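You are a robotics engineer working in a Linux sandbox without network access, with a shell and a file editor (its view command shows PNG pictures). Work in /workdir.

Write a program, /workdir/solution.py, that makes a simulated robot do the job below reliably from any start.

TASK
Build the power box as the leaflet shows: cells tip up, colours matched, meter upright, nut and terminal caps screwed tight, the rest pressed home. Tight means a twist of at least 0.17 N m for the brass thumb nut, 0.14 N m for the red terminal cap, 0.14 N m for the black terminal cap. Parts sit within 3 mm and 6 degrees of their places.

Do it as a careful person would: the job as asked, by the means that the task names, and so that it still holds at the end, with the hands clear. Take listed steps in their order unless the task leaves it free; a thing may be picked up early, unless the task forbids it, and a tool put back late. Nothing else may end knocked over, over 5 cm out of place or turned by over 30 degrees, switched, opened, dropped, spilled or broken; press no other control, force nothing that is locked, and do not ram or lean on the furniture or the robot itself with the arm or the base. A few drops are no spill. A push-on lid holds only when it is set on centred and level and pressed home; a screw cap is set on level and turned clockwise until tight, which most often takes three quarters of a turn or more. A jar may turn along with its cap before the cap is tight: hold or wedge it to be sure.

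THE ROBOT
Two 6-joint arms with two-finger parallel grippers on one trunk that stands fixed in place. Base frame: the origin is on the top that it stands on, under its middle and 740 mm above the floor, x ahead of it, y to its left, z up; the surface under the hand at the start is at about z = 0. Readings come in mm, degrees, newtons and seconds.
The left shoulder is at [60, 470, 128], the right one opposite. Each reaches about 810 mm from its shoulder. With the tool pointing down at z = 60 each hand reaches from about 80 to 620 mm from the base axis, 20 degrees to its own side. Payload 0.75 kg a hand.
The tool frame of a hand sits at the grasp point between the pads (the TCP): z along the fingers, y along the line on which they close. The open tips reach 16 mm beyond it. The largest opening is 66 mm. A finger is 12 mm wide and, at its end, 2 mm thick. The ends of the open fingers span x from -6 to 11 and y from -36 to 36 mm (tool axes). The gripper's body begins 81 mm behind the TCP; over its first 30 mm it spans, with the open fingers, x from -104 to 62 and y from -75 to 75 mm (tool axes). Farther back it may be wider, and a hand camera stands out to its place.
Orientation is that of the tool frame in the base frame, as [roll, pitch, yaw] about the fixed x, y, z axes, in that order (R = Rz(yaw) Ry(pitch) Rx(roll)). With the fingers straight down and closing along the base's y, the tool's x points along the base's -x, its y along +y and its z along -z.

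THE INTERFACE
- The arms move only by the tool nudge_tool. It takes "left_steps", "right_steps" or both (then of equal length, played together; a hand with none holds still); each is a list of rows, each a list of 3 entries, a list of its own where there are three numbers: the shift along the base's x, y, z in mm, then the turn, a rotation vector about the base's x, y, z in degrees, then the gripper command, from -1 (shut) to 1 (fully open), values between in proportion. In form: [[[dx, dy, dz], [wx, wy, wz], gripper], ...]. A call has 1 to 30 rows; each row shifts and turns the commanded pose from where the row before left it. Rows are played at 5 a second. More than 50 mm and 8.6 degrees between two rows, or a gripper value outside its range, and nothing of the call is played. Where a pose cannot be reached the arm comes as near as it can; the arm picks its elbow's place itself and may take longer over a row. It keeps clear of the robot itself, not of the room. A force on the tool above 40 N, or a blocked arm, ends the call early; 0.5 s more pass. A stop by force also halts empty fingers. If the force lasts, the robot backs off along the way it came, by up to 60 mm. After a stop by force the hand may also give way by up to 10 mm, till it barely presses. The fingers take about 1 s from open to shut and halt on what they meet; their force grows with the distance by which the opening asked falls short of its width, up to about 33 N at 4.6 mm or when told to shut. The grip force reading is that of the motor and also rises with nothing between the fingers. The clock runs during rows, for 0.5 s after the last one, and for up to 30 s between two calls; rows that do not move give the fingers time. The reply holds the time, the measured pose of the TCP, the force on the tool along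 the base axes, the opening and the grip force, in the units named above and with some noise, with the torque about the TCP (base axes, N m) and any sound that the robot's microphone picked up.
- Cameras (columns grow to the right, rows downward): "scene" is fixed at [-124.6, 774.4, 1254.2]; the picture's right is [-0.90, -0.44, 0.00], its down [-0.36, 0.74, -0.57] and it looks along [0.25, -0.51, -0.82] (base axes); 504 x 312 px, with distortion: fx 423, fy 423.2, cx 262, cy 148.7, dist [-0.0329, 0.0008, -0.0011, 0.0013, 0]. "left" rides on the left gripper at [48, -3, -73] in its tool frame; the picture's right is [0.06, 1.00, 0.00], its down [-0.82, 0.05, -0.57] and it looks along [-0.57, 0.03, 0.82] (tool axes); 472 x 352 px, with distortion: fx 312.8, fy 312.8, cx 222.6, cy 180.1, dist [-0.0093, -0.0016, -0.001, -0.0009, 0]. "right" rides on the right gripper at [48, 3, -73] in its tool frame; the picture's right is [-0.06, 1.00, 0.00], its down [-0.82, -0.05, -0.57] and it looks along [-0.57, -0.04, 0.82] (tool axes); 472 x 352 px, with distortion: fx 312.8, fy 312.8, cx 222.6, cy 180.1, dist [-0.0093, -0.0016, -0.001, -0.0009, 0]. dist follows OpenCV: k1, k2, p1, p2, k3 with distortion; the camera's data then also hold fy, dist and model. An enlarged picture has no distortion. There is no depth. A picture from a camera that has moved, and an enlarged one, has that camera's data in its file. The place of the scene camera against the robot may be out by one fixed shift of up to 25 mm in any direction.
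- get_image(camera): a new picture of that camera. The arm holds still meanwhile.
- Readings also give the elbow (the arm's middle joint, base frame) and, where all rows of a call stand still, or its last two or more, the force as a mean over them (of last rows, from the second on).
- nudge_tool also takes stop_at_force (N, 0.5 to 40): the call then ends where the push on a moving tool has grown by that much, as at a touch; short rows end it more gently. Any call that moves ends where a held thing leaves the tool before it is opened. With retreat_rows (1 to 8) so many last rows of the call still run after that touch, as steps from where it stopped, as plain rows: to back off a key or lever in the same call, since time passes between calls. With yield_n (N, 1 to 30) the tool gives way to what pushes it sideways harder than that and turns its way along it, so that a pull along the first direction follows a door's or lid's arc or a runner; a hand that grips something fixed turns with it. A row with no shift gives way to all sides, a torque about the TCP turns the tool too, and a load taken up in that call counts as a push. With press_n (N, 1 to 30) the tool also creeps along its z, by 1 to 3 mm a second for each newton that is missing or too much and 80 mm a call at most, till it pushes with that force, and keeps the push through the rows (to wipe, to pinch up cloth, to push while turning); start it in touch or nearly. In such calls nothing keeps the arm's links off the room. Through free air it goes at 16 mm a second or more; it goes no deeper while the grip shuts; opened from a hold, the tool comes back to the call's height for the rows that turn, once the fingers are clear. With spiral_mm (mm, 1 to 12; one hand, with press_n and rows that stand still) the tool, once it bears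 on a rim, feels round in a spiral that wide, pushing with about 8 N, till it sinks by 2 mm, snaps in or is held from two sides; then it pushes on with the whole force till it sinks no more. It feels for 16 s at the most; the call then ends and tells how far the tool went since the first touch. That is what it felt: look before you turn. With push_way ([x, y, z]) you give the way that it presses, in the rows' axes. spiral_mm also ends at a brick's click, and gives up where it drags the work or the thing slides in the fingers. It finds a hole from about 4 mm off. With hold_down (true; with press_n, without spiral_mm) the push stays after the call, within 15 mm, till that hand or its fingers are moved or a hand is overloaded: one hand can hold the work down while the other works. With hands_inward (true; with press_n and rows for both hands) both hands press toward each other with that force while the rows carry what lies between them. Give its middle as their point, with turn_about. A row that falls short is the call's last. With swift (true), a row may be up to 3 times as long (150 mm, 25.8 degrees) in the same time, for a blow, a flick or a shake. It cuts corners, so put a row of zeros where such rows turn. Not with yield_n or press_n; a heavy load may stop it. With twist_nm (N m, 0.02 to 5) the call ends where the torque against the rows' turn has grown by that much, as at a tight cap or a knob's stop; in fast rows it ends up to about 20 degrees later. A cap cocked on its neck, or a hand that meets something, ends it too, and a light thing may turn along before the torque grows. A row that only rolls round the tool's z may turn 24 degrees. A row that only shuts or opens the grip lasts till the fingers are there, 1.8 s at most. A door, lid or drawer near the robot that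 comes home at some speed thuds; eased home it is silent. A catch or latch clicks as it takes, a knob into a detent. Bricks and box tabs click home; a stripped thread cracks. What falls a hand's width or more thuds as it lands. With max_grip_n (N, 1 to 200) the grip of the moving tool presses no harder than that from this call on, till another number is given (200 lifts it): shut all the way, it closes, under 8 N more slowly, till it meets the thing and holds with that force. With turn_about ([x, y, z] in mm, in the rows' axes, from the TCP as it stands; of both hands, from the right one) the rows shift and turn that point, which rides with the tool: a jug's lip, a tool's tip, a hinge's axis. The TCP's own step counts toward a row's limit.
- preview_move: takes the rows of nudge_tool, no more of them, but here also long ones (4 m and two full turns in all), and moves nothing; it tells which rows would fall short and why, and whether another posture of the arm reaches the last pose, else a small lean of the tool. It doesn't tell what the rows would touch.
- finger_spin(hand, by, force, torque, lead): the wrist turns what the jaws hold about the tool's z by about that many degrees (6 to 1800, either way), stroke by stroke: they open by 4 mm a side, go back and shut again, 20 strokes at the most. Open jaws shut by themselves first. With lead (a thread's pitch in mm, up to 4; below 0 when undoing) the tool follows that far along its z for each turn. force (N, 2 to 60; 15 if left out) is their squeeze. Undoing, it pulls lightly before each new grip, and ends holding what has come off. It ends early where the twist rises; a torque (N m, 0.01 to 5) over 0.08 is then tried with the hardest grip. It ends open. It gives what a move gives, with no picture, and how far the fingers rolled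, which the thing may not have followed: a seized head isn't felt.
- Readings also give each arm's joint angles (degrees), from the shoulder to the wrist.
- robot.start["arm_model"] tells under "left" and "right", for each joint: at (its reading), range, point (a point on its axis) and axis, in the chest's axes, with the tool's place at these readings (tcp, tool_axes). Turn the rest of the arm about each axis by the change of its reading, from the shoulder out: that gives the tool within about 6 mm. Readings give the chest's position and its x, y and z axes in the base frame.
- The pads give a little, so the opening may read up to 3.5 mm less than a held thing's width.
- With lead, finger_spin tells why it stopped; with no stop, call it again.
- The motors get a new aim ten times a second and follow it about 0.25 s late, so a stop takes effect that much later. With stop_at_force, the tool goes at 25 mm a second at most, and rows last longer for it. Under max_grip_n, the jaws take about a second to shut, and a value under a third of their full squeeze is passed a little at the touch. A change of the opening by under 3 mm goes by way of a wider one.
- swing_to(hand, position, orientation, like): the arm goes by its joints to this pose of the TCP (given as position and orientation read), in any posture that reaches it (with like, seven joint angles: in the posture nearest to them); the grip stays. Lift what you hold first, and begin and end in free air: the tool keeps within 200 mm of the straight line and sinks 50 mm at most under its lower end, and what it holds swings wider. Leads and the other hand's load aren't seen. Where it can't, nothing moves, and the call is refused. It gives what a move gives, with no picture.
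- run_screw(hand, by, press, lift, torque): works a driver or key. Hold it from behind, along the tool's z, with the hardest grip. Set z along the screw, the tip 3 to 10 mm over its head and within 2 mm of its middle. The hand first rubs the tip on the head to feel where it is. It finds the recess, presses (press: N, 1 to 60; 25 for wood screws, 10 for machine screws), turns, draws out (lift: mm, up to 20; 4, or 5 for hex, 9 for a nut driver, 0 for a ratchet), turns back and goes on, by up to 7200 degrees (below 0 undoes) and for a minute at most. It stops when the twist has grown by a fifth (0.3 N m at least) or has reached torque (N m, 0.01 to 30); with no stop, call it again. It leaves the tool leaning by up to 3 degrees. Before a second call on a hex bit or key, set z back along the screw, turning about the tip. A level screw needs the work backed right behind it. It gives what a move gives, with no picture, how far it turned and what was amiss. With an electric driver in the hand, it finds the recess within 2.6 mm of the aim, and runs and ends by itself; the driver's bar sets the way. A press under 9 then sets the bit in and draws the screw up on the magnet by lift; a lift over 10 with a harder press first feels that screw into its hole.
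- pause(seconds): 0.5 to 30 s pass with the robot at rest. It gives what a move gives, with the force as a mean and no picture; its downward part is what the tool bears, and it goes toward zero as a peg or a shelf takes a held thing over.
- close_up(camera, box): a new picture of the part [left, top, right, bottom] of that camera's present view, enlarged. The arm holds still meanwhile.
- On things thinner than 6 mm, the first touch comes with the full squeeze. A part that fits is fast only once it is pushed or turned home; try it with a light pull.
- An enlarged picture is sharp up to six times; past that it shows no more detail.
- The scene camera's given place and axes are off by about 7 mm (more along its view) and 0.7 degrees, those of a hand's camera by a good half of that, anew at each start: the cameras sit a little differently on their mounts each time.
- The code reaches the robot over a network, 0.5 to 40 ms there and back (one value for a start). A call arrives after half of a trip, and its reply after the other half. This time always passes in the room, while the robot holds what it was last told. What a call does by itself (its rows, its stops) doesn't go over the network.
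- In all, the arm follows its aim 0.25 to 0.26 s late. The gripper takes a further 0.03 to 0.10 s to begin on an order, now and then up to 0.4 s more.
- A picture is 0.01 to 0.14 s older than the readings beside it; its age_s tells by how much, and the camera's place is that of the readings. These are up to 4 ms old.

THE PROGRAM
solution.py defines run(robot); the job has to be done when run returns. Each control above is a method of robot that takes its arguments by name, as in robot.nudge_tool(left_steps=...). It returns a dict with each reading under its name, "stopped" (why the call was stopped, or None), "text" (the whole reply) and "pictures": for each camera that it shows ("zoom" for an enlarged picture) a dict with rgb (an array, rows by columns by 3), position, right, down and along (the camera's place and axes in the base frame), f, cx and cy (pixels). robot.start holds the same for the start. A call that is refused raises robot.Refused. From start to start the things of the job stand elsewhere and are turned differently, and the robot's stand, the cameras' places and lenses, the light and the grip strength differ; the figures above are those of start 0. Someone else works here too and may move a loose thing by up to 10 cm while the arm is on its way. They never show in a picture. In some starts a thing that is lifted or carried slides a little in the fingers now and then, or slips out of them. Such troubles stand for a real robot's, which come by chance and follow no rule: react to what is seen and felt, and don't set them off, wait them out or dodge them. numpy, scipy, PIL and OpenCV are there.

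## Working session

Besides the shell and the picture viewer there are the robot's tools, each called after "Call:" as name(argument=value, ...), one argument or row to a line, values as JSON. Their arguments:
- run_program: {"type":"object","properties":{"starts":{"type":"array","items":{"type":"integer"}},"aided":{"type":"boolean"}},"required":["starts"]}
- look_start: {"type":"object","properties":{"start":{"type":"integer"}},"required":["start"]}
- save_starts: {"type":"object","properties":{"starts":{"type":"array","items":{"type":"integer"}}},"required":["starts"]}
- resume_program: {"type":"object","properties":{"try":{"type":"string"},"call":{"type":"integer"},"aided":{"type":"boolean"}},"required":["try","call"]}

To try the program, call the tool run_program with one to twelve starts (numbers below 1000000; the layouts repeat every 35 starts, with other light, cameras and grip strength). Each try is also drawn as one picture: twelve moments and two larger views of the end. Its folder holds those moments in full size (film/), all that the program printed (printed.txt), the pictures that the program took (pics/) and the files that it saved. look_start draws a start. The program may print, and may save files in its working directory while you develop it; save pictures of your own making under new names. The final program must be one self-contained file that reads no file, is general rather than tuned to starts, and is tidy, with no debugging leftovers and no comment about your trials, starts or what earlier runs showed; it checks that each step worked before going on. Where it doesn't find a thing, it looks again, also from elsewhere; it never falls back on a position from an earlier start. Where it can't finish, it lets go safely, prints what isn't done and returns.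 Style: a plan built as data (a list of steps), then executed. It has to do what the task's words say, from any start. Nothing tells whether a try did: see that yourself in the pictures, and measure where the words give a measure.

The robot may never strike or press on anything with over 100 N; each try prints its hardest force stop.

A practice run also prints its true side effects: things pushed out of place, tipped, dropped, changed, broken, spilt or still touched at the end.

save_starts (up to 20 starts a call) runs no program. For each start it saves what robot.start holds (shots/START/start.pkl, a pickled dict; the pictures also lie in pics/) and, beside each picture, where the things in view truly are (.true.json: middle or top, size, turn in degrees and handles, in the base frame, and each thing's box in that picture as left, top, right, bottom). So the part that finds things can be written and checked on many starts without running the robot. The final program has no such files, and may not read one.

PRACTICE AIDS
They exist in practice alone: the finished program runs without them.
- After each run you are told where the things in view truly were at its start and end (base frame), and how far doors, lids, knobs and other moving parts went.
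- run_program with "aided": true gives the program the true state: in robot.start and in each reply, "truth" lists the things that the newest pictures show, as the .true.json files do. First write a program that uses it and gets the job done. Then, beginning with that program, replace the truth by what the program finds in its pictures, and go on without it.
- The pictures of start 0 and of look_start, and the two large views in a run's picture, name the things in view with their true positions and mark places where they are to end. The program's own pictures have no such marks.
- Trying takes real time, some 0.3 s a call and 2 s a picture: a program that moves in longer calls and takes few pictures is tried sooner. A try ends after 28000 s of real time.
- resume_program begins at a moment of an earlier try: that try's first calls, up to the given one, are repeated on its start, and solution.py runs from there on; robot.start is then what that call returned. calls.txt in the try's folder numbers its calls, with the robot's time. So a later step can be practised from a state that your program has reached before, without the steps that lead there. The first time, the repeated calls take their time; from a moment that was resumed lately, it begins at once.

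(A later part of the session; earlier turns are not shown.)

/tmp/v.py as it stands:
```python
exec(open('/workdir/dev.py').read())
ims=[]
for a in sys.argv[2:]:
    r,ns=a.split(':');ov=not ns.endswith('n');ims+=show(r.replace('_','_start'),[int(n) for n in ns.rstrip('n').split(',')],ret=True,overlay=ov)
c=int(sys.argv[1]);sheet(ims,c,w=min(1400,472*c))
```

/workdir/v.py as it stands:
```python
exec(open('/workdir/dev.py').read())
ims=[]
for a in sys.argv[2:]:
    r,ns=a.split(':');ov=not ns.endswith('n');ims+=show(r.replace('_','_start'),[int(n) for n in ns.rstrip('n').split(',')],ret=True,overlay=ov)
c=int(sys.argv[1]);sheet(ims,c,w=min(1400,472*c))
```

```bash
cd /workdir && W=200 X='travel|route|witness' ./rng 039_265 470 594 | grep -E 'STOP|gripped|between|STUDY|locate' ; ./py v.py 3 039_265:242,243,244,245,257,258; ls runs/039_start265 runs/039_start265/film
```

```text
483 STUDY cell view 269 0.77 1.0 known 0.74 best cell 0.77 [ 1.01 -3.18 4.69 0.96 0.2 -0.22] [282.0 335.6 9.4 | 139.5 88.4 -118.4]
485 locate cell view 272 0.76 1.0 known 0.77 best cell 0.82 [ 0.16 2.4 -0.4 2.41 0.52 0.08] [282.2 338.0 7.6 | 38.1 88.4 140.3]
488 between view 273 0.72 1.0 [-0.05 0.23 0.14 -0.19 -0.04 0.1 ]
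489 gripped 16.0 of 18
490 > l{30} [272.48 401.23 49.75] F [1.1 0.2 4.9] M [0.01, 0.14, -0.13] w 0.0 26.0 STOP stopped in row 3 (left hand): the held thing left the tool; the commanded pose is now the measured one
509 STUDY cell view 285 0.77 1.0 known 0.75 best cell 0.77 [ 0.7 -2.91 4.15 1.49 0.53 -0.1 ] [291.2 336.0 8.5 | -126.4 88.9 -17.0]
511 locate cell view 288 0.75 1.0 known 0.77 best cell 0.81 [-0.24 2.49 0.35 1.89 0.67 0.34] [291.1 338.5 7.7 | -33.9 88.4 75.8]
515 between view 289 0.71 1.0 [ 0.01 -0.26 -0.36 -0.23 -0.08 -0.06]
516 gripped 15.7 of 18
517 > l{30} [272.84 399.68 45.11] F [ 0.8 -0.1 5. ] M [-0.05, 0.15, -0.12] w 0.0 25.9 STOP stopped in row 3 (left hand): the held thing left the tool; the commanded pose is now the measured one
538 STUDY cell view 303 0.76 1.0 known 0.72 best cell 0.76 [ 1.13 -3.51 5.59 1.99 0.59 -0.21] [294.1 333.4 8.3 | -29.7 89.8 76.2]
540 locate cell view 306 0.76 1.0 known 0.76 best cell 0.82 [-0.27 2.43 0.14 1.21 0.35 0.2 ] [293.9 335.9 7.7 | -3.4 88.6 102.7]
543 between view 307 0.71 1.0 [ 0.19 -0.09 -0.31 -0.27 -0.08 0.14]
544 gripped 15.7 of 18
545 > l{30} [278.87 399.41 45.35] F [1.6 0.5 5.3] M [-0.04, 0.14, -0.17] w 0.0 25.8 STOP stopped in row 3 (left hand): the held thing left the tool; the commanded pose is now the measured one
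564 STUDY cell view 319 0.77 0.99 known 0.72 best cell 0.76 [ 0.99 -2.84 4.7 1.89 0.51 -0.08] [297.0 331.6 8.3 | 152.1 89.6 -103.0]
566 locate cell view 322 0.75 1.0 known 0.76 best cell 0.81 [-0.16 2.42 0.17 1.65 0.44 0.15] [296.9 334.0 7.5 | 7.3 88.6 112.3]
570 between view 323 0.71 1.0 [ 0.01 0.02 -0.31 -0.31 -0.08 -0.02]
571 gripped 16.7 of 18
runs/039_start265:
calls.txt
film
film.png
fits.pkl
log.txt
pics
printed.txt
solution.py
states.pkl
trace.pkl
views.pkl

runs/039_start265/film:
00_0s.png
01_52s.png
02_86s.png
03_145s.png
04_225s.png
05_310s.png
06_516s.png
07_708s.png
08_876s.png
09_1085s.png
10_1268s.png
11_1557s.png
```

View /tmp/a.png

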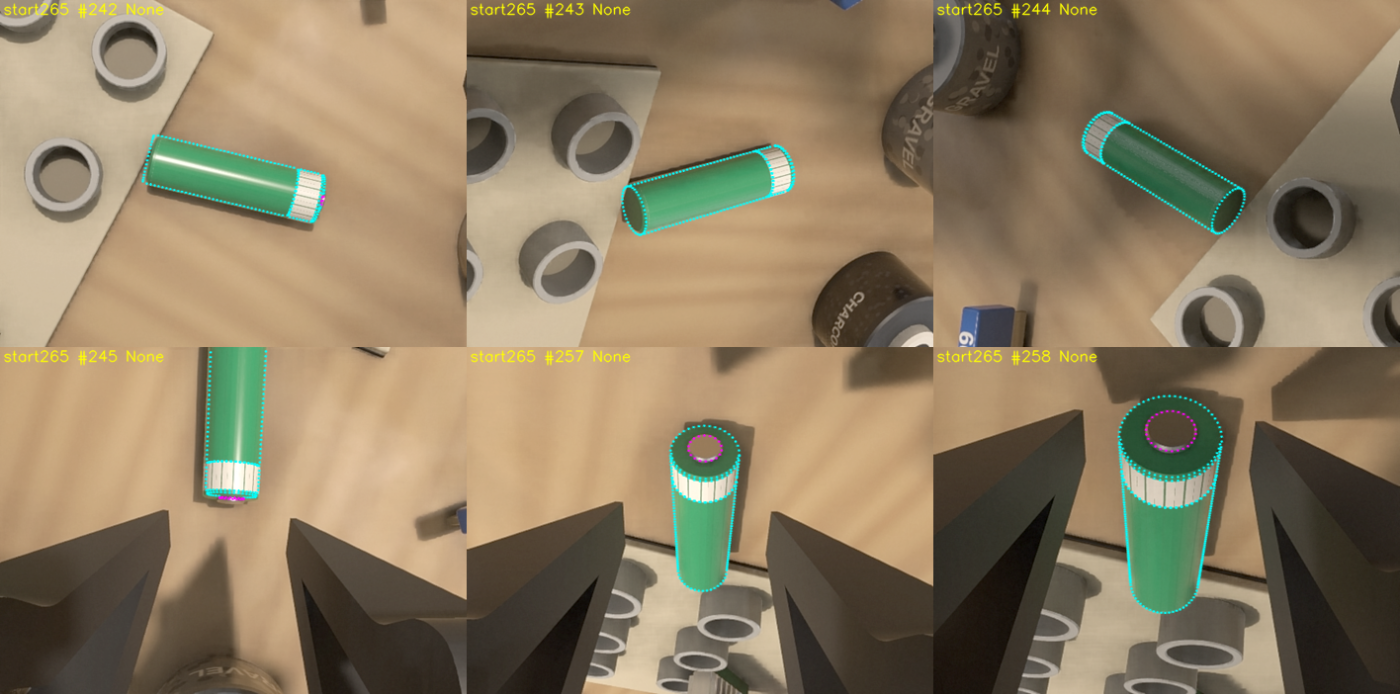

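View /workdir/runs/039_start265/film/06_516s.png

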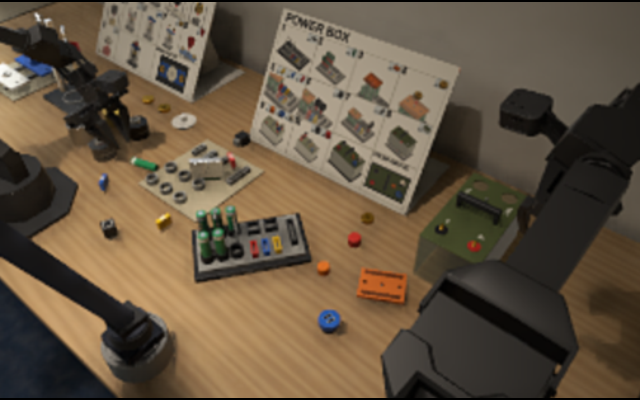

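```bash
cd /workdir && for d in runs/03[0-9]_*; do [ -f $d/log.txt ] && awk -v r=${d#runs/} '/ route /{rt=$0; sub(/^.*route /,"",rt)} /gripped/{g=$1" "$4" of "$6} /left the tool/&&/ > /{s=$0; sub(/.*STOP stopped in /,"",s); sub(/\(.*/,"",s); row=s} /TROUBLE.*slipped/{print r,$1,"grip@"g,row,substr(rt,1,135); row=""}' $d/log.txt; done | sed 's/_start/_/'
```

```text
030_140 289 grip@288 17.0 of 18 row 8  cell 40 [('left', '[242.1 56.8 71.1 | -179.5 -3.2 114.4]', '[332.5 41.2 91.1 | 180.0 -3.9 61.2]')]
030_145 544 grip@543 59.4 of 60 row 8  plate 38 [('right', '[250.9 -284.3 30.3 | 180.0 4.1 -93.3]', '[273.4 -28.9 106.0 | -180.0 4.1 -85.6]')]
030_147 246 grip@245 17.0 of 18 row 8  cell 66 [('right', '[517.5 73.1 57.2 | 178.7 -45.2 32.9]', '[389.7 -129.0 76.5 | -179.8 -44.9 -17.4]')]
030_152 327 grip@326 16.8 of 18 row 5  cell 80 [('left', '[178.0 207.8 20.4 | 179.7 52.3 -172.8]', '[383.7 25.8 92.3 | 180.0 -35.9 -104.9]')]
030_158 811 grip@810 11.6 of 12 row 9  hood 39 [('right', '[479.0 -334.6 137.3 | -179.3 -8.8 -172.4]', '[339.2 -19.5 149.9 | -179.8 -9.2 -0.2]')]
033_180 225 grip@224 17.1 of 18 row 8  cell 43 [('left', '[135.0 248.6 71.1 | -179.5 0.3 98.0]', '[300.2 -3.7 91.2 | 179.8 -0.0 124.3]')]
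033_189 410 grip@409 23.8 of 25 row 8  nut 33 [('right', '[100.3 -123.4 21.6 | -179.0 3.1 -90.3]', '[402.7 -130.3 114.2 | 180.0 4.2 -133.5]')]
039_245 381 grip@380 23.3 of 25 row 8  nut 58 [('right', '[461.1 3.5 24.1 | -179.3 26.4 -71.2]', '[358.9 14.9 117.3 | 180.0 26.8 -118.7]')]
039_245 697 grip@696 54.2 of 55 row 9  charger 112 [('right', '[156.0 108.2 18.4 | 180.0 36.0 -60.0]', '[179.6 -235.0 51.5 | 180.0 -54.0 -0.0]'), ('right', '[190.0 -210.1 51.
039_245 831 grip@830 15.1 of 16 row 9  charger 60 [('right', '[147.6 90.6 49.5 | 175.3 -54.1 124.1]', '[344.7 -111.8 72.7 | -179.9 36.0 -178.0]')]
039_245 865 grip@864 54.2 of 55 row 27  charger 113 [('left', '[208.7 93.6 17.7 | 179.4 36.1 176.3]', '[120.2 -166.0 51.5 | -180.0 -54.0 -120.0]'), ('right', '[136.5 -187.4 51
039_260 248 grip@247 17.0 of 18 row 7  cell 54 [('left', '[185.8 278.2 72.2 | 179.9 17.5 117.2]', '[367.3 -26.1 90.9 | 180.0 18.2 177.5]')]
039_262 448 grip@447 23.8 of 25 row 15  nut 44 [('right', '[55.9 -180.9 21.7 | -179.9 17.6 -135.7]', '[342.8 31.4 114.8 | 179.8 18.1 -119.7]')]
039_265 465 grip@464 16.7 of 18 row 5  cell 145 [('left', '[277.4 400.6 23.0 | -176.5 28.8 106.1]', '[215.2 8.5 85.5 | 179.8 -62.7 36.8]')]
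039_265 490 grip@489 16.0 of 18 row 3  cell 142 [('left', '[268.6 399.8 23.9 | -178.9 28.2 102.6]', '[215.2 8.5 85.5 | 179.8 -62.7 36.8]')]
039_265 517 grip@516 15.7 of 18 row 3  cell 141 [('left', '[269.2 397.6 23.5 | 179.0 27.7 108.9]', '[215.2 8.5 85.5 | 179.8 -62.7 36.8]')]
039_265 545 grip@544 15.7 of 18 row 3  cell 139 [('left', '[276.2 396.2 24.3 | 179.9 26.9 105.9]', '[215.2 8.5 85.5 | 179.8 -62.7 36.8]')]
039_266 200 grip@199 17.1 of 18 row 9  cell 35 [('left', '[272.2 394.1 62.3 | 179.6 3.8 156.3]', '[407.4 73.4 82.1 | 180.0 4.0 173.8]')]
```

```bash
cd /workdir && cat src/k_scout.py
```

```text
# ---------------------------------------------------------------- looking around

TABLE = np.array([(x, y, 15.0) for x in range(20, 631, 30) for y in range(-740, 561, 30)
                  if 130 < min(math.hypot(x - s[0], y - s[1]) for s in SHOULDER.values()) < 690 and math.hypot(x, y) > 70])
MAP_STEP = 8
MAP = np.moveaxis(np.mgrid[-80:780:MAP_STEP, -900:760:MAP_STEP, :1][..., 0], 0, -1).astype(float)
SMALL = [kind for kind in KINDS.values() if kind.shape.radius < 100]
SURE, LIKELY, PLAUSIBLE = 0.63, 0.5, 0.42


class Scout:
    """Keeps the bench's list of things up to date. Stock tells how many there are of each kind."""

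    def __init__(self, bench, stock):
        self.bench, self.arms, self.stock = bench, bench.arms, stock
        self.outlooks = {arm: self.list_outlooks(arm) for arm in self.arms}
        self.refuted, self.misses = [], Counter()

    @staticmethod
    def list_outlooks(arm):
        """Joint positions to look from, the camera's place at each, and which cells of the table it sees well."""
        points = itertools.product((120, 240, 360, 480), arm.side * np.arange(0, 661, 110), [0])
        q, cameras = map(np.concatenate, zip(*(arm.gazes(np.array(p), (400, 480), (-15, 5, 20)) for p in points)))
        lens, sees = copy.copy(arm.lens), []
        lens.hidden = grown(lens.hidden, 22)
        for lens.camera in cameras:
            rays = TABLE - lens.camera[:3, 3]
            sees.append(lens.shows(lens.project(TABLE), 25) & (unit(rays)[:, 2] < -0.74) & (TABLE[:, 1] * arm.side > -200))
        return q, cameras[:, :3, 3], np.array(sees)

    def tour(self, cells, stations):
        """Takes the cameras around till the cells have been in view, keeping off the stations that were used before.
        Yields a picture from each place."""
        wanted, least = cells.astype(float), 0.015 * cells.sum()
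        while True:
            choices = []
            for arm in (arm for arm in self.arms if not arm.held):
                q, eyes, sees = self.outlooks[arm]
                gain = sees @ wanted * np.all([norm(eyes - eye) > 50 for eye in stations], 0)
                worth = gain / (300 + 250 * arm.parked + np.abs(q - arm.q).max(1))
                choices.append((worth.max(), gain[worth.argmax()], arm, worth.argmax()))
            _, gain, arm, best = max(choices, key=lambda choice: choice[0])
            if gain <= least:
                return
            q, eye, sees = (column[best] for column in self.outlooks[arm])
            stations.append(eye)
            if self.visit(arm, q):
                wanted[sees] = 0
                yield arm.look()

    def visit(self, arm, q, opening=WIDEST):
        arm.grip = opening
        try:
            self.bench.travel(arm, q, rest=1)
        except Failed:
            return False
        return True

    def calibrate(self):
        """Finds the base and calibrates both arms on it; gives the views of the table that were taken."""
        stations, base = [], None
        for view in itertools.chain(*(self.tour(norm(TABLE - [330, 0, 0]) < reach, stations) for reach in (220, 400, 900))):
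            view.arm.gains = white_balance([view])
            base = spot_base(Chart(view))
            if base is not None:
                break
        else:
            raise Failed("the base was not found")
        close, views = [], []
        for arm in sorted(self.arms, key=lambda arm: arm.parked):
            options = arm.gazes(base[:3, 3] + 20 * EZ, (330, 420, 520), (10, 25, 40, 55))[0]
            options, chosen, whole = options[np.abs(options[:, 5]) < 120], [arm.q], []
            for _ in range(5):
                chosen.append(options[np.argmax(np.min([norm((options - q) * [2, 2, 1, 1, 1, 0.6]) for q in chosen], 0))])
            for q, opening in zip(sorted(chosen[1:], key=lambda q: -q[5] * arm.q[5]), (WIDEST, 30, WIDEST, WIDEST, WIDEST)):
                if not self.visit(arm, q, opening):
                    continue
                if opening < WIDEST:
                    whole.append(arm.look())
                    arm.open(WIDEST)
                whole.append(arm.look())
                arm.gains = white_balance(whole)
                spotted = spot_base(Chart(whole[-1]))
                base = base if spotted is None else spotted
                close.append((arm.look(base[:3, 3] + 30 * EZ, 240), base))
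            reconcile(arm, whole)
            calibrate_mount(arm, whole)
            views += whole
        base = calibrate_joints(self.arms, [s for s in (sight_base(view, T, True) for view, T in close) if s], base)
        base = calibrate_joints(self.arms, [s for s in (sight_base(view, base, False) for view, _ in close) if s], base)
        LOG("calib", DBG["calib"], PS(base))  #DBG
        self.bench.things = [Thing(KINDS["base"], base)]
        return [view.arm.adopt(view) for view in views]

    def map_table(self, views):
        """Takes the table's ends for walls, what hides its far side for propped leaflets, and other strangers for heaps."""
        bench, known = self.bench, self.certain()
        space = MAP + np.multiply.outer([0, 20, 40], EZ)[:, None, None]
        paints = np.array([Chart(view, known).at(view.project(np.vstack(space))) for view in views])
        seen, wood, card = (mask.sum(0).reshape(space.shape[:3]) for mask in (paints != UNSEEN, among(WOOD)[paints], among(CARD)[paints]))
        parts = np.vstack([ROBOT_BODY] + [apply(thing.T, thing.shape.cloud) for thing in bench.things
                                          if thing.score > LIKELY or thing.kind not in SMALL])
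        explained = cKDTree(parts[:, :2]).query(MAP[..., :2], distance_upper_bound=14)[0] < 14
        regions = ndimage.label(ndimage.binary_opening(wood[0] > 0.1 * seen[0]))[0]
        table = regions == np.bincount(regions[regions > 0]).argmax()
        bench.low[1], bench.high[0] = min(MAP[table, 1].min(), -570), max(MAP[table, 0].max(), 650)
        for arm in self.arms:
            arm.wall = max(arm.wall, (arm.side * (MAP[table, 1] - SHOULDER[arm.hand][1])).max())
        beyond = ~ndimage.binary_fill_holes(table | explained)
        beyond = beyond[tuple(ndimage.distance_transform_edt((seen[0] == 0) & ~explained, return_indices=True)[1])]
        beyond = ndimage.binary_opening(beyond & (MAP[..., 0] > 430), np.ones((2, 2)))
        height = 2.5 * (MAP[..., 0] - np.maximum.accumulate(np.where(beyond, 0, MAP[..., 0])))
        heaps = ndimage.binary_opening((wood + 0.6 * card < 0.34 * seen) & ~explained & ~beyond, np.ones((1, 2, 2)))
        heaps[2] &= heaps[1]
        clutter = np.vstack([(MAP + height[..., None] * EZ)[beyond & (height < 290)], space[heaps] + 10 * EZ])
        bench.clutter = clutter[(clutter[:, 0] > 0) & (bench.indoors(clutter) > 0)]
        perches = [apply(thing.T, thing.shape.cloud) for thing in bench.things if thing.kind.perches]
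        bench.doubtful = np.vstack([MAP[~table & ~explained], *perches])

    def take_stock(self):
        self.map_table(self.calibrate() + self.survey(self.stock, 3))
        for thing in self.bench.things:
            rolls = thing.kind.round and thing.shape is not CELL and thing.T[2, 2] < 0.9
            thing.plain = thing.shape.radius > 45 or (thing.score >= SURE and not rolls and not self.bench.uneven(thing.T[:3, 3]))

    def ranked(self, name):
        """The things of a kind that are most likely the real ones."""
        return sorted(self.bench.named(name), key=lambda thing: -thing.score)[:self.stock.get(name, 4)]

    def certain(self, *without):
        return [(thing.shape, thing.T) for thing in self.bench.standing(*without)
                if thing.score >= (SURE if thing.kind in SMALL else PLAUSIBLE) and thing in self.ranked(thing.kind.name)]

    def lenience(self, kind):
        """How much less is asked of a sighting after the whole table has shown nothing better."""
        return 0.04 * min(self.misses[kind.name], 3)

    def enter(self, thing):
        """Lists a thing that was seen, unless a better sighting claims its place."""
        if thing and thing.score >= PLAUSIBLE - self.lenience(thing.kind):
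            thing.score -= 0.08 * sum(other.kind is thing.kind and clash(other, thing) for other in self.refuted)
            rivals = [other for other in self.bench.standing() if clash(other, thing)]
            weight = {other: other.score + (other.kind not in SMALL) for other in [thing, *rivals]}
            if max(weight, key=weight.get) is thing:
                self.bench.things = [other for other in self.bench.things if other not in rivals] + [thing]

    def scan(self, view):
        """Lists what a view shows. Small parts are told apart in enlarged pictures."""
        bench, tried = self.bench, []
        for kind in (KINDS["hood"], KINDS["tray"]):
            if not any(thing.score > 0.9 for thing in bench.named(kind.name)):
                known = [body for body in self.certain() if body[0] is not kind.shape]
                chart = Chart(view, known)
                for patch, kinds in leads(chart, [kind]):
                    self.enter(identify(bench, [chart], kinds, patch, known))

        def fresh(chart):
            for patch, kinds in leads(chart, SMALL):
                place = chart.view.on_level(patch.pixel, 20)
                if chart.at(patch.pixel[None, None])[0, 0] != UNSEEN and not any(
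                        colours == patch.colours and norm(place - other) < 12 for colours, other in tried):
                    yield patch, kinds, place

        for _, _, centre in fresh(Chart(view, self.certain())):
            chart = Chart(view.arm.look(centre, 140), self.certain())
            for patch, kinds, place in fresh(chart):
                tried.append((patch.colours, place))
                thing = identify(bench, [chart], kinds, patch, self.certain())
                self.enter(thing)
                if thing and thing.score >= SURE:
                    chart.strike(thing.shape, thing.T)

    def survey(self, names, laps, near=None):
        """Looks around, first near a place if one is given, till all parts of these kinds have been seen; gives the views."""
        def missing(level):
            return [name for name in names if sum(thing.score >= level for thing in self.bench.named(name)) < self.stock[name]]

        stations, views, everywhere = [], [], np.ones(len(TABLE), bool)
        rounds = [] if near is None else [norm(TABLE[:, :2] - near[:2]) < reach for reach in (120, 120, 220)]
        for cells in rounds + [everywhere] * laps:
            for view in self.tour(cells, stations):
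                self.scan(view)
                views.append(view)
                if near is not None and not missing(SURE):
                    break
            if not missing(LIKELY):
                break
        self.misses.update(missing(LIKELY))
        self.bench.things = [thing for thing in self.bench.things if thing in self.ranked(thing.kind.name) or thing.score >= SURE]
        LOG("survey", len(stations), ["%s %.2f %d,%d%s" % (t.kind.name, t.score, *t.middle[:2], " lying" * int(t.T[2, 2] < .9)) for t in self.bench.things if t.score < 1])  #DBG
        return views

    def circle(self, thing, others, carrier):
        """Charts of a part from above and from two sides. A carrier under it sets their cameras right."""
        bench, charts = self.bench, []
        arm = min(self.arms, key=lambda arm: norm(thing.middle - SHOULDER[arm.hand]) + 100 * arm.parked)
        q, cameras = arm.gazes(thing.middle, (280, 340, 400), range(-30, 46, 15))
        ways = unit(cameras[:, :3, 3] - thing.middle)
        blocked = [np.isfinite(render(others, (corner + thing.middle) / 2, ways)[0]) for corner in apply(thing.T, thing.shape.corners)]
        bother = 0.7 * np.mean(blocked, 0) + norm(cameras[:, :3, 3] - thing.middle) / 3000
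        fresh, apart = ways[:, 2], np.ones(len(q))
        for _ in range(3):
            best = np.argmax(fresh - bother - np.abs(q - arm.q).max(1) / 1500)
            fresh = apart = np.minimum(apart, np.minimum(norm(ways - ways[best]), 0.6))
            if self.visit(arm, q[best]):
                view = arm.look(thing.middle, 2 * thing.shape.radius + (110 if carrier else 60))
                if carrier:
                    found = fit([view], carrier.shape, carrier.T, spread(2, 0.5), bench.bodies(carrier), start=slid(view, carrier.shape, carrier.T, 6)[0])
                    view.camera = carrier.T @ inv(found.T) @ view.camera
                charts.append(Chart(view, others))
        if not charts:
            raise Failed(f"the {thing.kind.name} cannot be looked at")
        return charts

    def study(self, thing, carrier=None):
        """Learns for sure what a part is and how it lies. On a carrier it may be cocked."""
        others = self.certain(thing)
        charts = self.circle(thing, others, carrier)
        hints = [(0, Patch(PAINTS, charts[0].view.project(thing.middle), 0, False), [thing.kind])]
        hints += [(i, patch, kinds) for i, chart in enumerate(charts[:2])
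                  for patch, kinds in leads(chart, SMALL if thing.score < SURE else [thing.kind])
                  if norm(chart.view.on_level(patch.pixel, thing.middle[2]) - thing.middle) < 35]
        sightings = [identify(self.bench, charts[i:] + charts[:i], kinds, patch, others) for i, patch, kinds in hints]
        for way in range(0, 360, 60) if carrier else ():
            cocked = moved(thing.T, thing.shape.middle, np.array([0, 0, 8, *rz(way)[:, 0] * 35]))
            sightings.append(Thing(thing.kind, *examine(charts, thing.kind, cocked, others)[:2]))
        self.confirm(thing, charts, sightings, others)
        thing.plain = True

    def confirm(self, thing, charts, sightings, others, reach=4.0):
        """Gives a part the pose that fits the charts best, unless they show nothing or something else there."""
        before, found = thing.T, examine(charts, thing.kind, thing.T, others, reach)
        score = found.score + 0.06 if thing.plain or thing.kind not in SMALL else found.score * (0.45 + 0.55 * found.share)
        best = max((other for other in [Thing(thing.kind, found.T, score), *sightings] if other and norm(other.middle - thing.middle) < 40),
                   key=lambda other: other.score, default=Thing(thing.kind, before, 0.0))
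        LOG("  locate" if thing.plain else "  STUDY", thing.kind.name, "view", charts[0].view.number, found.score, found.share, "known", thing.score, "best", best.kind.name, best.score, change_between(before, best.T, thing.shape.middle), PS(best.T))  #DBG
        DBG["best"] = [FIT(chart.view, best.kind, best.T) for chart in charts] and best  #DBG
        if best.kind is not thing.kind or best.score < np.clip(1 - thing.score, 0.38, 0.47) - self.lenience(thing.kind):
            self.refuted += [thing] * (not thing.plain)
            raise Lost(thing, "is not where it was seen")
        alike = (best.T @ pose(rz(turn)) for turn in range(0, 360, thing.kind.period))
        thing.T, thing.score = min(alike, key=lambda T: norm(gap(before, T)[1])), max(thing.score, best.score, SURE)

    def search(self, name):
        """Looks the whole table over anew for a kind of part of which none is left in the list."""
        if self.misses[name] > 5:
            raise Failed(f"no {name} was found")
        self.bench.things = [thing for thing in self.bench.things
                             if thing.carrier or thing.kind not in SMALL or (thing.score >= SURE and self.misses[name] < 3)]
        self.survey([name], 2)

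    def recover(self, thing):
        """Finds a thing again that is not where it was."""
        if thing.shape is BASE or (thing.shape is HOOD and thing.carrier):
            return self.follow_base(thing)
        self.bench.things = [other for other in self.bench.things if other is not thing]
        self.survey([thing.kind.name], 1, thing.middle)

    def follow_base(self, carrier):
        """Finds the base with all that is built onto it, by the edges of the base or of its hood."""
        bench, stations = self.bench, []
        parts = [prism for thing in bench.things if thing.carrier is carrier for prism in thing.shape.placed(*thing.own[:3, 3])[:2]]
        whole = Shape(*carrier.shape.prisms, *parts)
        for reach in (100, 100, 150, 150, 250):
            for view in self.tour(norm(TABLE[:, :2] - carrier.T[:2, 3]) < reach, stations):
                chart = Chart(view)
                T = max((chart.match(whole, carrier.T @ pose(rz(turn)), 130) for turn in range(-48, 49, 6)),
                        key=lambda match: match.score).T
                close, others = view.arm.look(apply(T, whole.middle), 260), [(Shape(*parts), T)] if parts else []
                T = max((slid(close, carrier.shape, T @ pose(rz(turn)), 15, others) for turn in range(-6, 7, 2)),
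                        key=lambda found: found[1])[0]
                found = fit([close], carrier.shape, T, spread((10, 10, 3), (0.3, 0.3, 3)), others, reaches=(8, 5, 3))
                LOG("follow", close.number, found.score, PS(found.T), "was", PS(carrier.T))  #DBG
                if found.score > 0.4:
                    carrier.T = found.T
                    return
        raise Lost(carrier, "was not found again")
```

```bash
cd /workdir && cat src/j_find.py
```

```text
# ---------------------------------------------------------------- finding things in pictures

def among(*colours):
    """A table that tells of each paint whether it is one of these."""
    return np.isin(np.arange(UNSEEN + 1), [PAINTS.index(colour) for colour in colours])


def paint_credits():
    """By paint expected (last row: just outside a thing) and paint seen: the credit won and the credit at stake."""
    won, stake = np.eye(UNSEEN + 2, UNSEEN + 1), np.ones((UNSEEN + 2, UNSEEN + 1))
    for expected, seen, credit in ((GREEN, OLIVE, 0.9), (BLACK, WHITE, 0.6), (WHITE, BLACK, 0.4), (WHITE, CARD, 0.5),
                                   (RED, ORANGE, 0.3), (ORANGE, RED, 0.3), (ORANGE, YELLOW, 0.3), (YELLOW, ORANGE, 0.4),
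                                   (BLUE, BLACK, 0.6), (GREEN, BLACK, 0.4), (OLIVE, BLACK, 0.4), (CARD, WOOD, 0.3),
                                   (GREEN, CARD, 0.4)):
        won[PAINTS.index(expected), PAINTS.index(seen)] = credit
    stake[:PAINTS.index(BLACK), PAINTS.index(WHITE)] = 0.3  # glints and lettering
    stake[-1] = 0.6 * ~GROUND
    won[UNSEEN], stake[UNSEEN] = 0.5 * among(*NEUTRAL), 0.5  # bare metal
    stake[:, UNSEEN] = 0
    return won, stake


GROUND = among(WOOD, CARD)
SHADES = {GREY: (), BLACK: (BLUE,), None: (), OLIVE: (OLIVE, GREEN), ORANGE: (ORANGE, RED)}
CREDIT, STAKE = paint_credits()
MIRROR_CREDIT = CREDIT + 0.5 * np.outer([*among(WHITE), 0], among(WOOD))  # polished faces show the table
FACE = square(0, 32, 0.5)
Patch = namedtuple("Patch", "colours pixel area cut")
Match = namedtuple("Match", "T score share")


def white_balance(views):
    """The gains that give the table top, which fills most of the views, its own colour."""
    rgb = np.concatenate([view.smooth[::5, ::5][view.hidden[::5, ::5] == 0] for view in views])
    light, hue = tone(rgb)[:, 0], tone(rgb)[:, 1:]
    wood = (hue > [0.12, 0.26]).all(1) & (light > 4)
    for width in (0.12, 0.07):
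        wood = (norm(hue - np.median(hue[wood], 0)) < width) & (light > 4)
    return WOOD / np.median(rgb[wood & (light >= np.percentile(light[wood], 40))], 0)


def grown(mask, pixels):
    return cv2.dilate(mask.astype(np.uint8), cv2.getStructuringElement(cv2.MORPH_ELLIPSE, (2 * pixels + 1,) * 2)) > 0


class Chart:
    """A view sorted by paint, from which the things that are known get struck."""

    def __init__(self, view, known=()):
        self.view, self.eye = view, view.camera[:3, 3]
        self.paints = np.where(view.hidden, UNSEEN, paint(view.smooth * view.arm.gains)).astype(np.uint8)
        self.fringe = grown(np.pad(view.hidden[1:-1, 1:-1], 1, constant_values=1), 3)
        for shape, T in known:
            self.strike(shape, T)

    def at(self, pixels):
        return cv2.remap(self.paints, pixels.astype(np.float32), None, cv2.INTER_NEAREST, borderValue=UNSEEN)

    def strike(self, shape, T):
        """Blanks a thing out; of one so large that a part may lie on it, only the paints that may be its own."""
        corners = self.view.project(apply(T, shape.corners))
        (left, top), (right, bottom) = np.clip([corners.min(0) - 9, corners.max(0) + 9], 0, self.view.size).astype(int)
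        part = self.paints[top:bottom, left:right]
        if not part.size:
            return
        rays = self.view.rays(np.dstack(np.meshgrid(range(left, right, 2), range(top, bottom, 2))) + 0.5)
        depth, hit, _ = shape.cast(apply(inv(T), self.eye), rays.reshape(-1, 3) @ T[:3, :3])
        for colour in {prism.colour for prism in shape.prisms} - {CARD}:
            covered = np.isfinite(depth) & np.array([prism.colour == colour for prism in shape.prisms])[hit]
            covered = cv2.resize(covered.reshape(rays.shape[:2]).astype(np.uint8), part.shape[::-1])
            own = among(*NEUTRAL, *SHADES.get(colour, PAINTS) if shape.radius > 45 else PAINTS)
            part[grown(covered, int(1.5 + 2 * self.view.scale(T[:3, 3]))) & own[part]] = UNSEEN

    def patches(self, colours):
        """Each patch of these colours: its middle pixel, its area in square mm, and whether the view cuts it."""
        mask = cv2.erode(among(*colours)[self.paints].astype(np.uint8), np.ones((2, 2)))
        bridge = int(1 + 3 * self.view.scale(self.view.on_level(self.view.size / 2, 20)))
        v, u = np.nonzero(mask)
        owner = cv2.connectedComponents(grown(mask, bridge).astype(np.uint8))[1][v, u] - 1
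        counts = np.bincount(owner)
        middles = np.column_stack([np.bincount(owner, u), np.bincount(owner, v)]) / counts[:, None] - 0.5
        return [Patch(colours, pixel, count / self.view.scale(self.view.on_level(pixel, 20)) ** 2, cut > 0.03 * count)
                for pixel, count, cut in zip(middles, counts, np.bincount(owner, self.fringe[v, u]))]

    def match(self, shape, T, reach, patch=None):
        """Slides a body by up to reach mm to where its paints agree best, after laying its marks on a patch.
        Gives the pose, the agreement from 0 to 1, and the share of the body that is in view."""
        view, middle = self.view, apply(T, shape.middle)
        scale, centre = view.scale(middle), view.project(middle)
        stride = max(1.0, shape.radius * scale / 17)
        half, slack = int(1.2 * shape.radius * scale / stride) + 5, int(reach * scale / stride) + 1
        if not np.all(np.abs(centre - view.size / 2) < view.size / 2 + half * stride / 2):
            return Match(T, 0.0, 0.0)
        grid = square(centre, half, stride)
        depth, colour, _ = render([(shape, T)], self.eye, view.rays(grid.reshape(-1, 2)))
        inside, expected = np.isfinite(depth).reshape(grid.shape[:2]), paint(colour).reshape(grid.shape[:2])
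        expected[grown(inside, 5) & ~grown(inside, 1)] = UNSEEN + 1
        marked = among(*patch.colours)[np.minimum(expected, UNSEEN)] if patch else inside
        if not marked.any():
            return Match(T, 0.0, 0.0)
        centre = centre + patch.pixel - grid[marked].mean(0) if patch else centre
        counted = expected != UNSEEN
        seen = np.lib.stride_tricks.sliding_window_view(self.at(square(centre, half + slack, stride)), inside.shape)
        pairs = expected[counted].astype(np.intp) * (UNSEEN + 1) + seen[:, :, counted]
        credit = MIRROR_CREDIT if shape is CHARGER else CREDIT
        scores = credit.take(pairs).sum(-1) / (STAKE.take(pairs).sum(-1) + 0.1 * inside.sum())
        row, column = np.unravel_index(scores.argmax(), scores.shape)
        place = view.on_level(centre + (np.array([column, row]) - slack) * stride, middle[2])
        return Match(shift(*(place - middle)) @ T, 1.1 * scores.max(), np.mean(seen[row, column][inside] != UNSEEN))


def guesses(charts, kind, patch, floors):
    """The poses of a part whose paints best explain a patch of the first chart, each with what speaks against it beforehand."""
    matches = []
    for (rank, R), floor in itertools.product(enumerate(kind.rests), floors):
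        place = charts[0].view.on_level(patch.pixel, apply(kind.resting(R, 0, 0, floor), kind.shape.middle)[2])
        doubt = 0.03 * rank + 0.02 * floors.index(floor) * (len(charts) == 1)
        for yaw in range(0, kind.period if abs(R[2, 2]) > 0.5 else 360, 10 if kind.shape.radius > 45 else 15):
            match = charts[0].match(kind.shape, kind.resting(rz(yaw) @ R, *place[:2], floor), kind.shape.radius / 5, patch)
            score = np.mean([match.score] + [chart.match(kind.shape, match.T, 4).score for chart in charts[1:]])
            matches.append(((rank, floor, yaw // 60), (score - 2 * doubt, doubt, match.T)))
    best, rivals = dict(sorted(matches, key=lambda entry: entry[1][0])), Counter()
    for (rank, _, _), (score, doubt, T) in sorted(best.items(), key=lambda entry: -entry[1][0]):
        yield score - 0.05 * rivals[rank] - 0.005 * sum(rivals.values()), doubt, kind, T
        rivals[rank] += 1


def examine(charts, kind, T, others, reach=4.0, uneven=False):
    """Fits a part of this kind near a pose and scores how well its paints and edges agree.
    Seen from several sides, it may also lie askew or at another height."""
    views, shape, matches = [chart.view for chart in charts], kind.shape, []
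    tilt = 3 if uneven or np.abs(T[2, :3]).max() < 0.996 else 1
    trials = [(slid(views[0], shape, T, far, others)[0], spread((8 + reach, 8 + reach, 0.7 * tilt), (tilt, tilt, 12)), 0.0)
              for far in np.arange(reach, 0, -5)]
    if len(views) > 1:
        ray = views[0].camera[:3, 3] - apply(T, shape.middle)
        start = max((shift(*ray * rise / ray[2]) @ trials[0][0] for rise in range(-12, 25, 4)), key=lambda raised: sum(
            chart.match(shape, raised, 2).score + slid(chart.view, shape, raised, 3, others)[1] for chart in charts[1:]))
        trials += [(moved(start, shape.middle, np.array([0, 0, 0, *lean, 0])), spread(15, 15), 0.04)
                   for lean in ((0, 0), (18, 0), (-18, 0), (0, 18), (0, -18))]
    for start, prior, doubt in trials:
        found = fit(views, shape, T, prior, others, reaches=(14, 10, 6, 3) if doubt else (10, 6, 3), start=start, pitch=5)
        if kind.dial and found.score > 0.2:
            found = fit(views, shape, dialled(views[0], kind, found.T), prior, others, reaches=(5, 3), pitch=5)
        edges = found.score if len(views) == 1 else np.mean(
            [fit([view], shape, found.T, spread(0.5, 0.3), others, reaches=(5, 3), pitch=5).score for view in views])
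        paints, share = np.mean([chart.match(shape, found.T, 0)[1:] for chart in charts], 0)
        DBG.setdefault("alt", []).append((kind.name, found.T, paints, edges, share))  #DBG
        sunk = max(0.0, -4 - apply(found.T, shape.creases(10)[:, :3])[:, 2].min())
        matches.append(Match(found.T, 0.4 * paints + 0.6 * edges - doubt - sunk / 60, share))
    return max(matches, key=lambda match: match.score)


def fine_print(rgb):
    """The small detail of a picture of a face, which outlasts shadows and glare."""
    tones = tone(cv2.GaussianBlur(rgb, (0, 0), 1.4))
    return np.clip((tones - cv2.GaussianBlur(tones, (0, 0), 4)) * np.float32([1, 2, 1]), -0.3, 0.3) * (norm(FACE) < 14.5)[..., None]


@functools.lru_cache
def dial_marks(kind):
    """The points of a dial's face, the turns that it may have, and its fine print after each."""
    face = np.dstack([FACE, np.full(FACE.shape[:2], kind.shape.high[2])]).reshape(-1, 3)
    marks = fine_print(kind.dial.colours[kind.dial.cast(1e4 * EZ, face - 1e4 * EZ)[1].reshape(FACE.shape[:2])])
    turns = [rz(turn - kind.period / 2) for turn in range(0, kind.period, 2)]
    return face, turns, np.array([sample(marks, 2 * (FACE[3:-3, 3:-3] @ R[:2, :2] - FACE[0, 0])) for R in turns])


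def dialled(view, kind, T):
    """The pose of a round part, turned till the marks on its face lie where the view shows them."""
    face, turns, marks = dial_marks(kind)
    pixels = view.project(apply(T, face))
    seen = fine_print(sample(view.smooth, pixels.reshape(FACE.shape))) * view.shows(pixels).reshape(*FACE.shape[:2], 1)
    windows = np.lib.stride_tricks.sliding_window_view(seen, marks.shape[1:]).reshape(-1, marks[0].size)
    return T @ pose(turns[(windows @ marks.reshape(len(marks), -1).T).max(0).argmax()])


def identify(bench, charts, kinds, patch, others):
    """The part and pose that best explain a patch of the first chart; None if there is none."""
    floors = bench.floors(charts[0].view, patch.pixel)
    options = sorted((guess for kind in kinds for guess in guesses(charts, kind, patch, [*kind.perches, *floors])),
                     key=lambda guess: -guess[0])
    things = []
    for score, doubt, kind, T in options[:min(6 * len(kinds), 11)]:
        if score > max(0.3, options[0][0] - 0.33):
            found = examine(charts, kind, T, others, uneven=bench.uneven(T[:3, 3]))
            things.append(Thing(kind, found.T, found.score * (0.45 + 0.55 * found.share) - doubt))
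    return max(things, key=lambda thing: thing.score, default=None)


def leads(chart, kinds):
    """The patches that lie on the table and could be parts of these kinds, each with the kinds that suit it."""
    found = []
    for colours in sorted({colours for kind in kinds for colours in kind.marks}, key=lambda colours: (BLACK in colours, -len(colours))):
        for patch in chart.patches(colours):
            place = chart.view.on_level(patch.pixel, 20)
            suited = [kind for kind in kinds if colours in kind.marks and 0.06 < patch.area / kind.shape.radius ** 2 < 3.5
                      and (patch.area > 6000 if kind.shape.radius > 100 else not patch.cut)]
            around = chart.at(square(patch.pixel, 6, (20 + patch.area ** 0.5) * chart.view.scale(place) / 6))
            foreign = np.sum(~GROUND[around] & (around != UNSEEN))
            if suited and foreign < max(3 * GROUND[around].sum(), 0.2 * around.size) and norm(TABLE - place).min() < 150:
                found.append((patch, suited))
    return found


def clash(a, b):
    """Whether two things claim the same place."""
    margin = 4 if a.kind in SMALL and b.kind in SMALL else 20 * (a.kind is b.kind)
    return any(p.shape.distance(apply(inv(p.T), [q.middle]))[0] < margin for p, q in ((a, b), (b, a))
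               if (p.shape is TRAY) == (q.shape is TRAY))


def spot_base(chart):
    """The base, told by its row of red, blue and yellow sockets; None where it does not show."""
    reds, blues, yellows = ([chart.view.on_level(patch.pixel, 34) for patch in chart.patches([colour]) if 60 < patch.area < 1800]
                            for colour in (RED, BLUE, YELLOW))
    matches = [chart.match(BASE, pose(rz(heading(yellow - red) + turn), blue) @ shift(-27, 27, -34), 10)
               for red, blue, yellow in itertools.product(reds, blues, yellows)
               if 28 < norm(yellow - red) < 58 and norm((red + yellow) / 2 - blue) < 10 for turn in range(-20, 21, 5)]
    best = max((m for m in matches if m.score > 0.6 and m.share > 0.4), key=lambda m: m.score, default=None)
    return best and best.T
```

```bash
cd /workdir && W=200 X='travel|route|witness' ./rng 039_270 725 757; for d in runs/039_* runs/033_*; do grep -h 'TRUTH meter' $d/log.txt | tail -1 | awk -v r=${d#runs/} '{for(i=1;i<=NF;i++) if($i=="yaw") y=$(i+1); printf "%s %s; ", substr(r,10), y-$NF}'; done
```

```text
725 > r{5} [341.12 -52.55 178.44] F [ 1.2 1.7 -6.4] M [0.26, -0.12, -0.1] w 39.4 0.1 
725 ===== 17 meter
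726 > r{16} [197.6 6.39 72.38] F [1.1 3.9 4.4] M [-0.26, 0.19, -0.02] w 48.4 0.1 
727 locate meter view 280 0.69 1.0 known 0.71 best meter 0.75 [ 2. 2.56 2.79 -0.26 0.47 0.11] [196.8 1.5 0.8 | -2.7 2.0 80.4]
728 > r{1} [197.97 6.6 64.3 ] F [-0.1 1.8 4.4] M [-0.36, -0.01, 0.02] w 48.4 0.1 
729 > r{4} [196.47 2.85 37.48] F [2.8 8.6 3. ] M [-0.27, 0.11, 0.0] w 48.4 0.0 
734 between view 281 0.64 1.0 [-0.07 0.26 -0.04 0.34 0.79 0.09]
735 > r{1} [196.45 3.24 35.37] F [ 3.8 12.3 1.1] M [-0.37, 0.05, 0.03] w 34.7 25.1 
735 gripped 34.7 of 36
736 > r{30} [332.05 -16.72 182.29] F [14.7 23.4 6.4] M [-0.18, 0.21, 0.05] w 34.7 25.2 
737 > r{12} [388.26 -37.66 189.79] F [13.4 18.7 4.9] M [-0.29, 0.1, -0.02] w 34.7 25.1 
738 sight view 282 0.68 114 [-0.89 -0.14 0.33 -0.07 -0.01 -0.28] [357.8 34.4 11.7 | -0.1 -0.2 -89.8]
739 > r{3} [385.6 -40.8 182.64] F [16.7 20.7 6.2] M [-0.24, 0.25, 0.01] w 34.7 25.0 
740 sight view 283 0.68 100 [-0.65 0.48 -0.11 0.06 0.08 0.09] [356.9 35.0 11.7 | -0.2 -0.1 -89.8]
741 gauge view 284 0.76 [-0.25 0.96 0.42 0.12 -0.17 -0.63]
742 > r{1} [384.06 -39.33 181.86] F [-14.6 -16.6 -8.1] M [0.21, -0.25, -0.03] w 34.7 25.0 
743 > r{3} [385.36 -38.59 159.88] F [ 7.6 10.6 5.4] M [-0.17, 0.27, -0.01] w 34.7 26.0 
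744 gauge view 285 0.83 [ 0. -0.04 0.08 0.13 -0.33 -0.25]
745 sight view 286 0.72 77 [0.34 0.06 0.06 0.05 0.04 0.12] [357.0 35.1 11.9 | -0.2 -0.0 -89.6]
746 over [-0.1 -0.4 22.8 | 0.7 -0.0 -0.0] [0. 0.] 12.8
747 > r{4} [385.93 -39.64 149.74] F [3.1 2.6 5.5] M [-0.28, 0.19, 0.02] w 34.7 24.7 
747 sink 13.75 left 4.27 bearing 0.56
748 > r{2} [386.13 -39.64 148.52] F [-6. -8.9 -0.7] M [0.12, -0.05, 0.02] w 34.7 24.9 
748 sink 4.27 left 3.06 bearing 0.77
749 > r{2} [385.92 -39.23 147.75] F [3.8 5.2 5.7] M [-0.22, 0.17, 0.0] w 34.7 24.6 
749 sink 3.06 left 2.28 bearing -0.3
750 > r{2} [384.91 -40.37 143.21] F [2.9 3.2 3.5] M [0.22, -0.19, 0.05] w 34.7 24.4 
750 SUNK meter 0 7.26 [1.6 -1.9 6.7 | 0.1 -1.2 -0.1] drift [ 0.31 -0.75]
751 > r{2} [385.57 -40.26 137.46] F [13.4 17.6 10.9] M [-0.17, 0.07, 0.0] w 34.7 24.2 heard: snap
751 pushed 4.0 [1.1 -1.0 1.0 | 0.4 -0.4 -0.1] -1.5
752 > r{1} [385.77 -40.06 137.57] F [ 9.8 12.8 2.5] M [-0.17, 0.24, 0.05] w 34.7 24.8 
753 gauge view 287 0.8 [-0. -0.04 0.21 0.06 -2.5 0.12]
754 sight view 288 0.74 104 [-0.34 0.53 -0.14 -0.08 0.09 0.18] [356.3 35.4 11.7 | -0.3 -0.1 -89.5]
754 entered [0.2 0.3 1.1 | 2.3 1.5 -0.5] ['snap']
755 > r{1} [385.67 -39.96 137.77] F [11. 15.9 3.6] M [-0.36, 0.14, -0.03] w 39.8 0.0 
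756 > r{5} [381.48 -45.98 182.44] F [ 0.3 -0.6 -7.4] M [0.2, -0.24, -0.03] w 39.8 0.1 
756 ===== 18 red cap
757 > r{10} [ 384.96 -421.78 276.2 ] F [11.3 1.6 5.6] M [-0.1, -0.19, -0.04] w 39.8 0.0 
257 0; 261 0; 262 0; 197 0; 203 -1; 223 0; 
```

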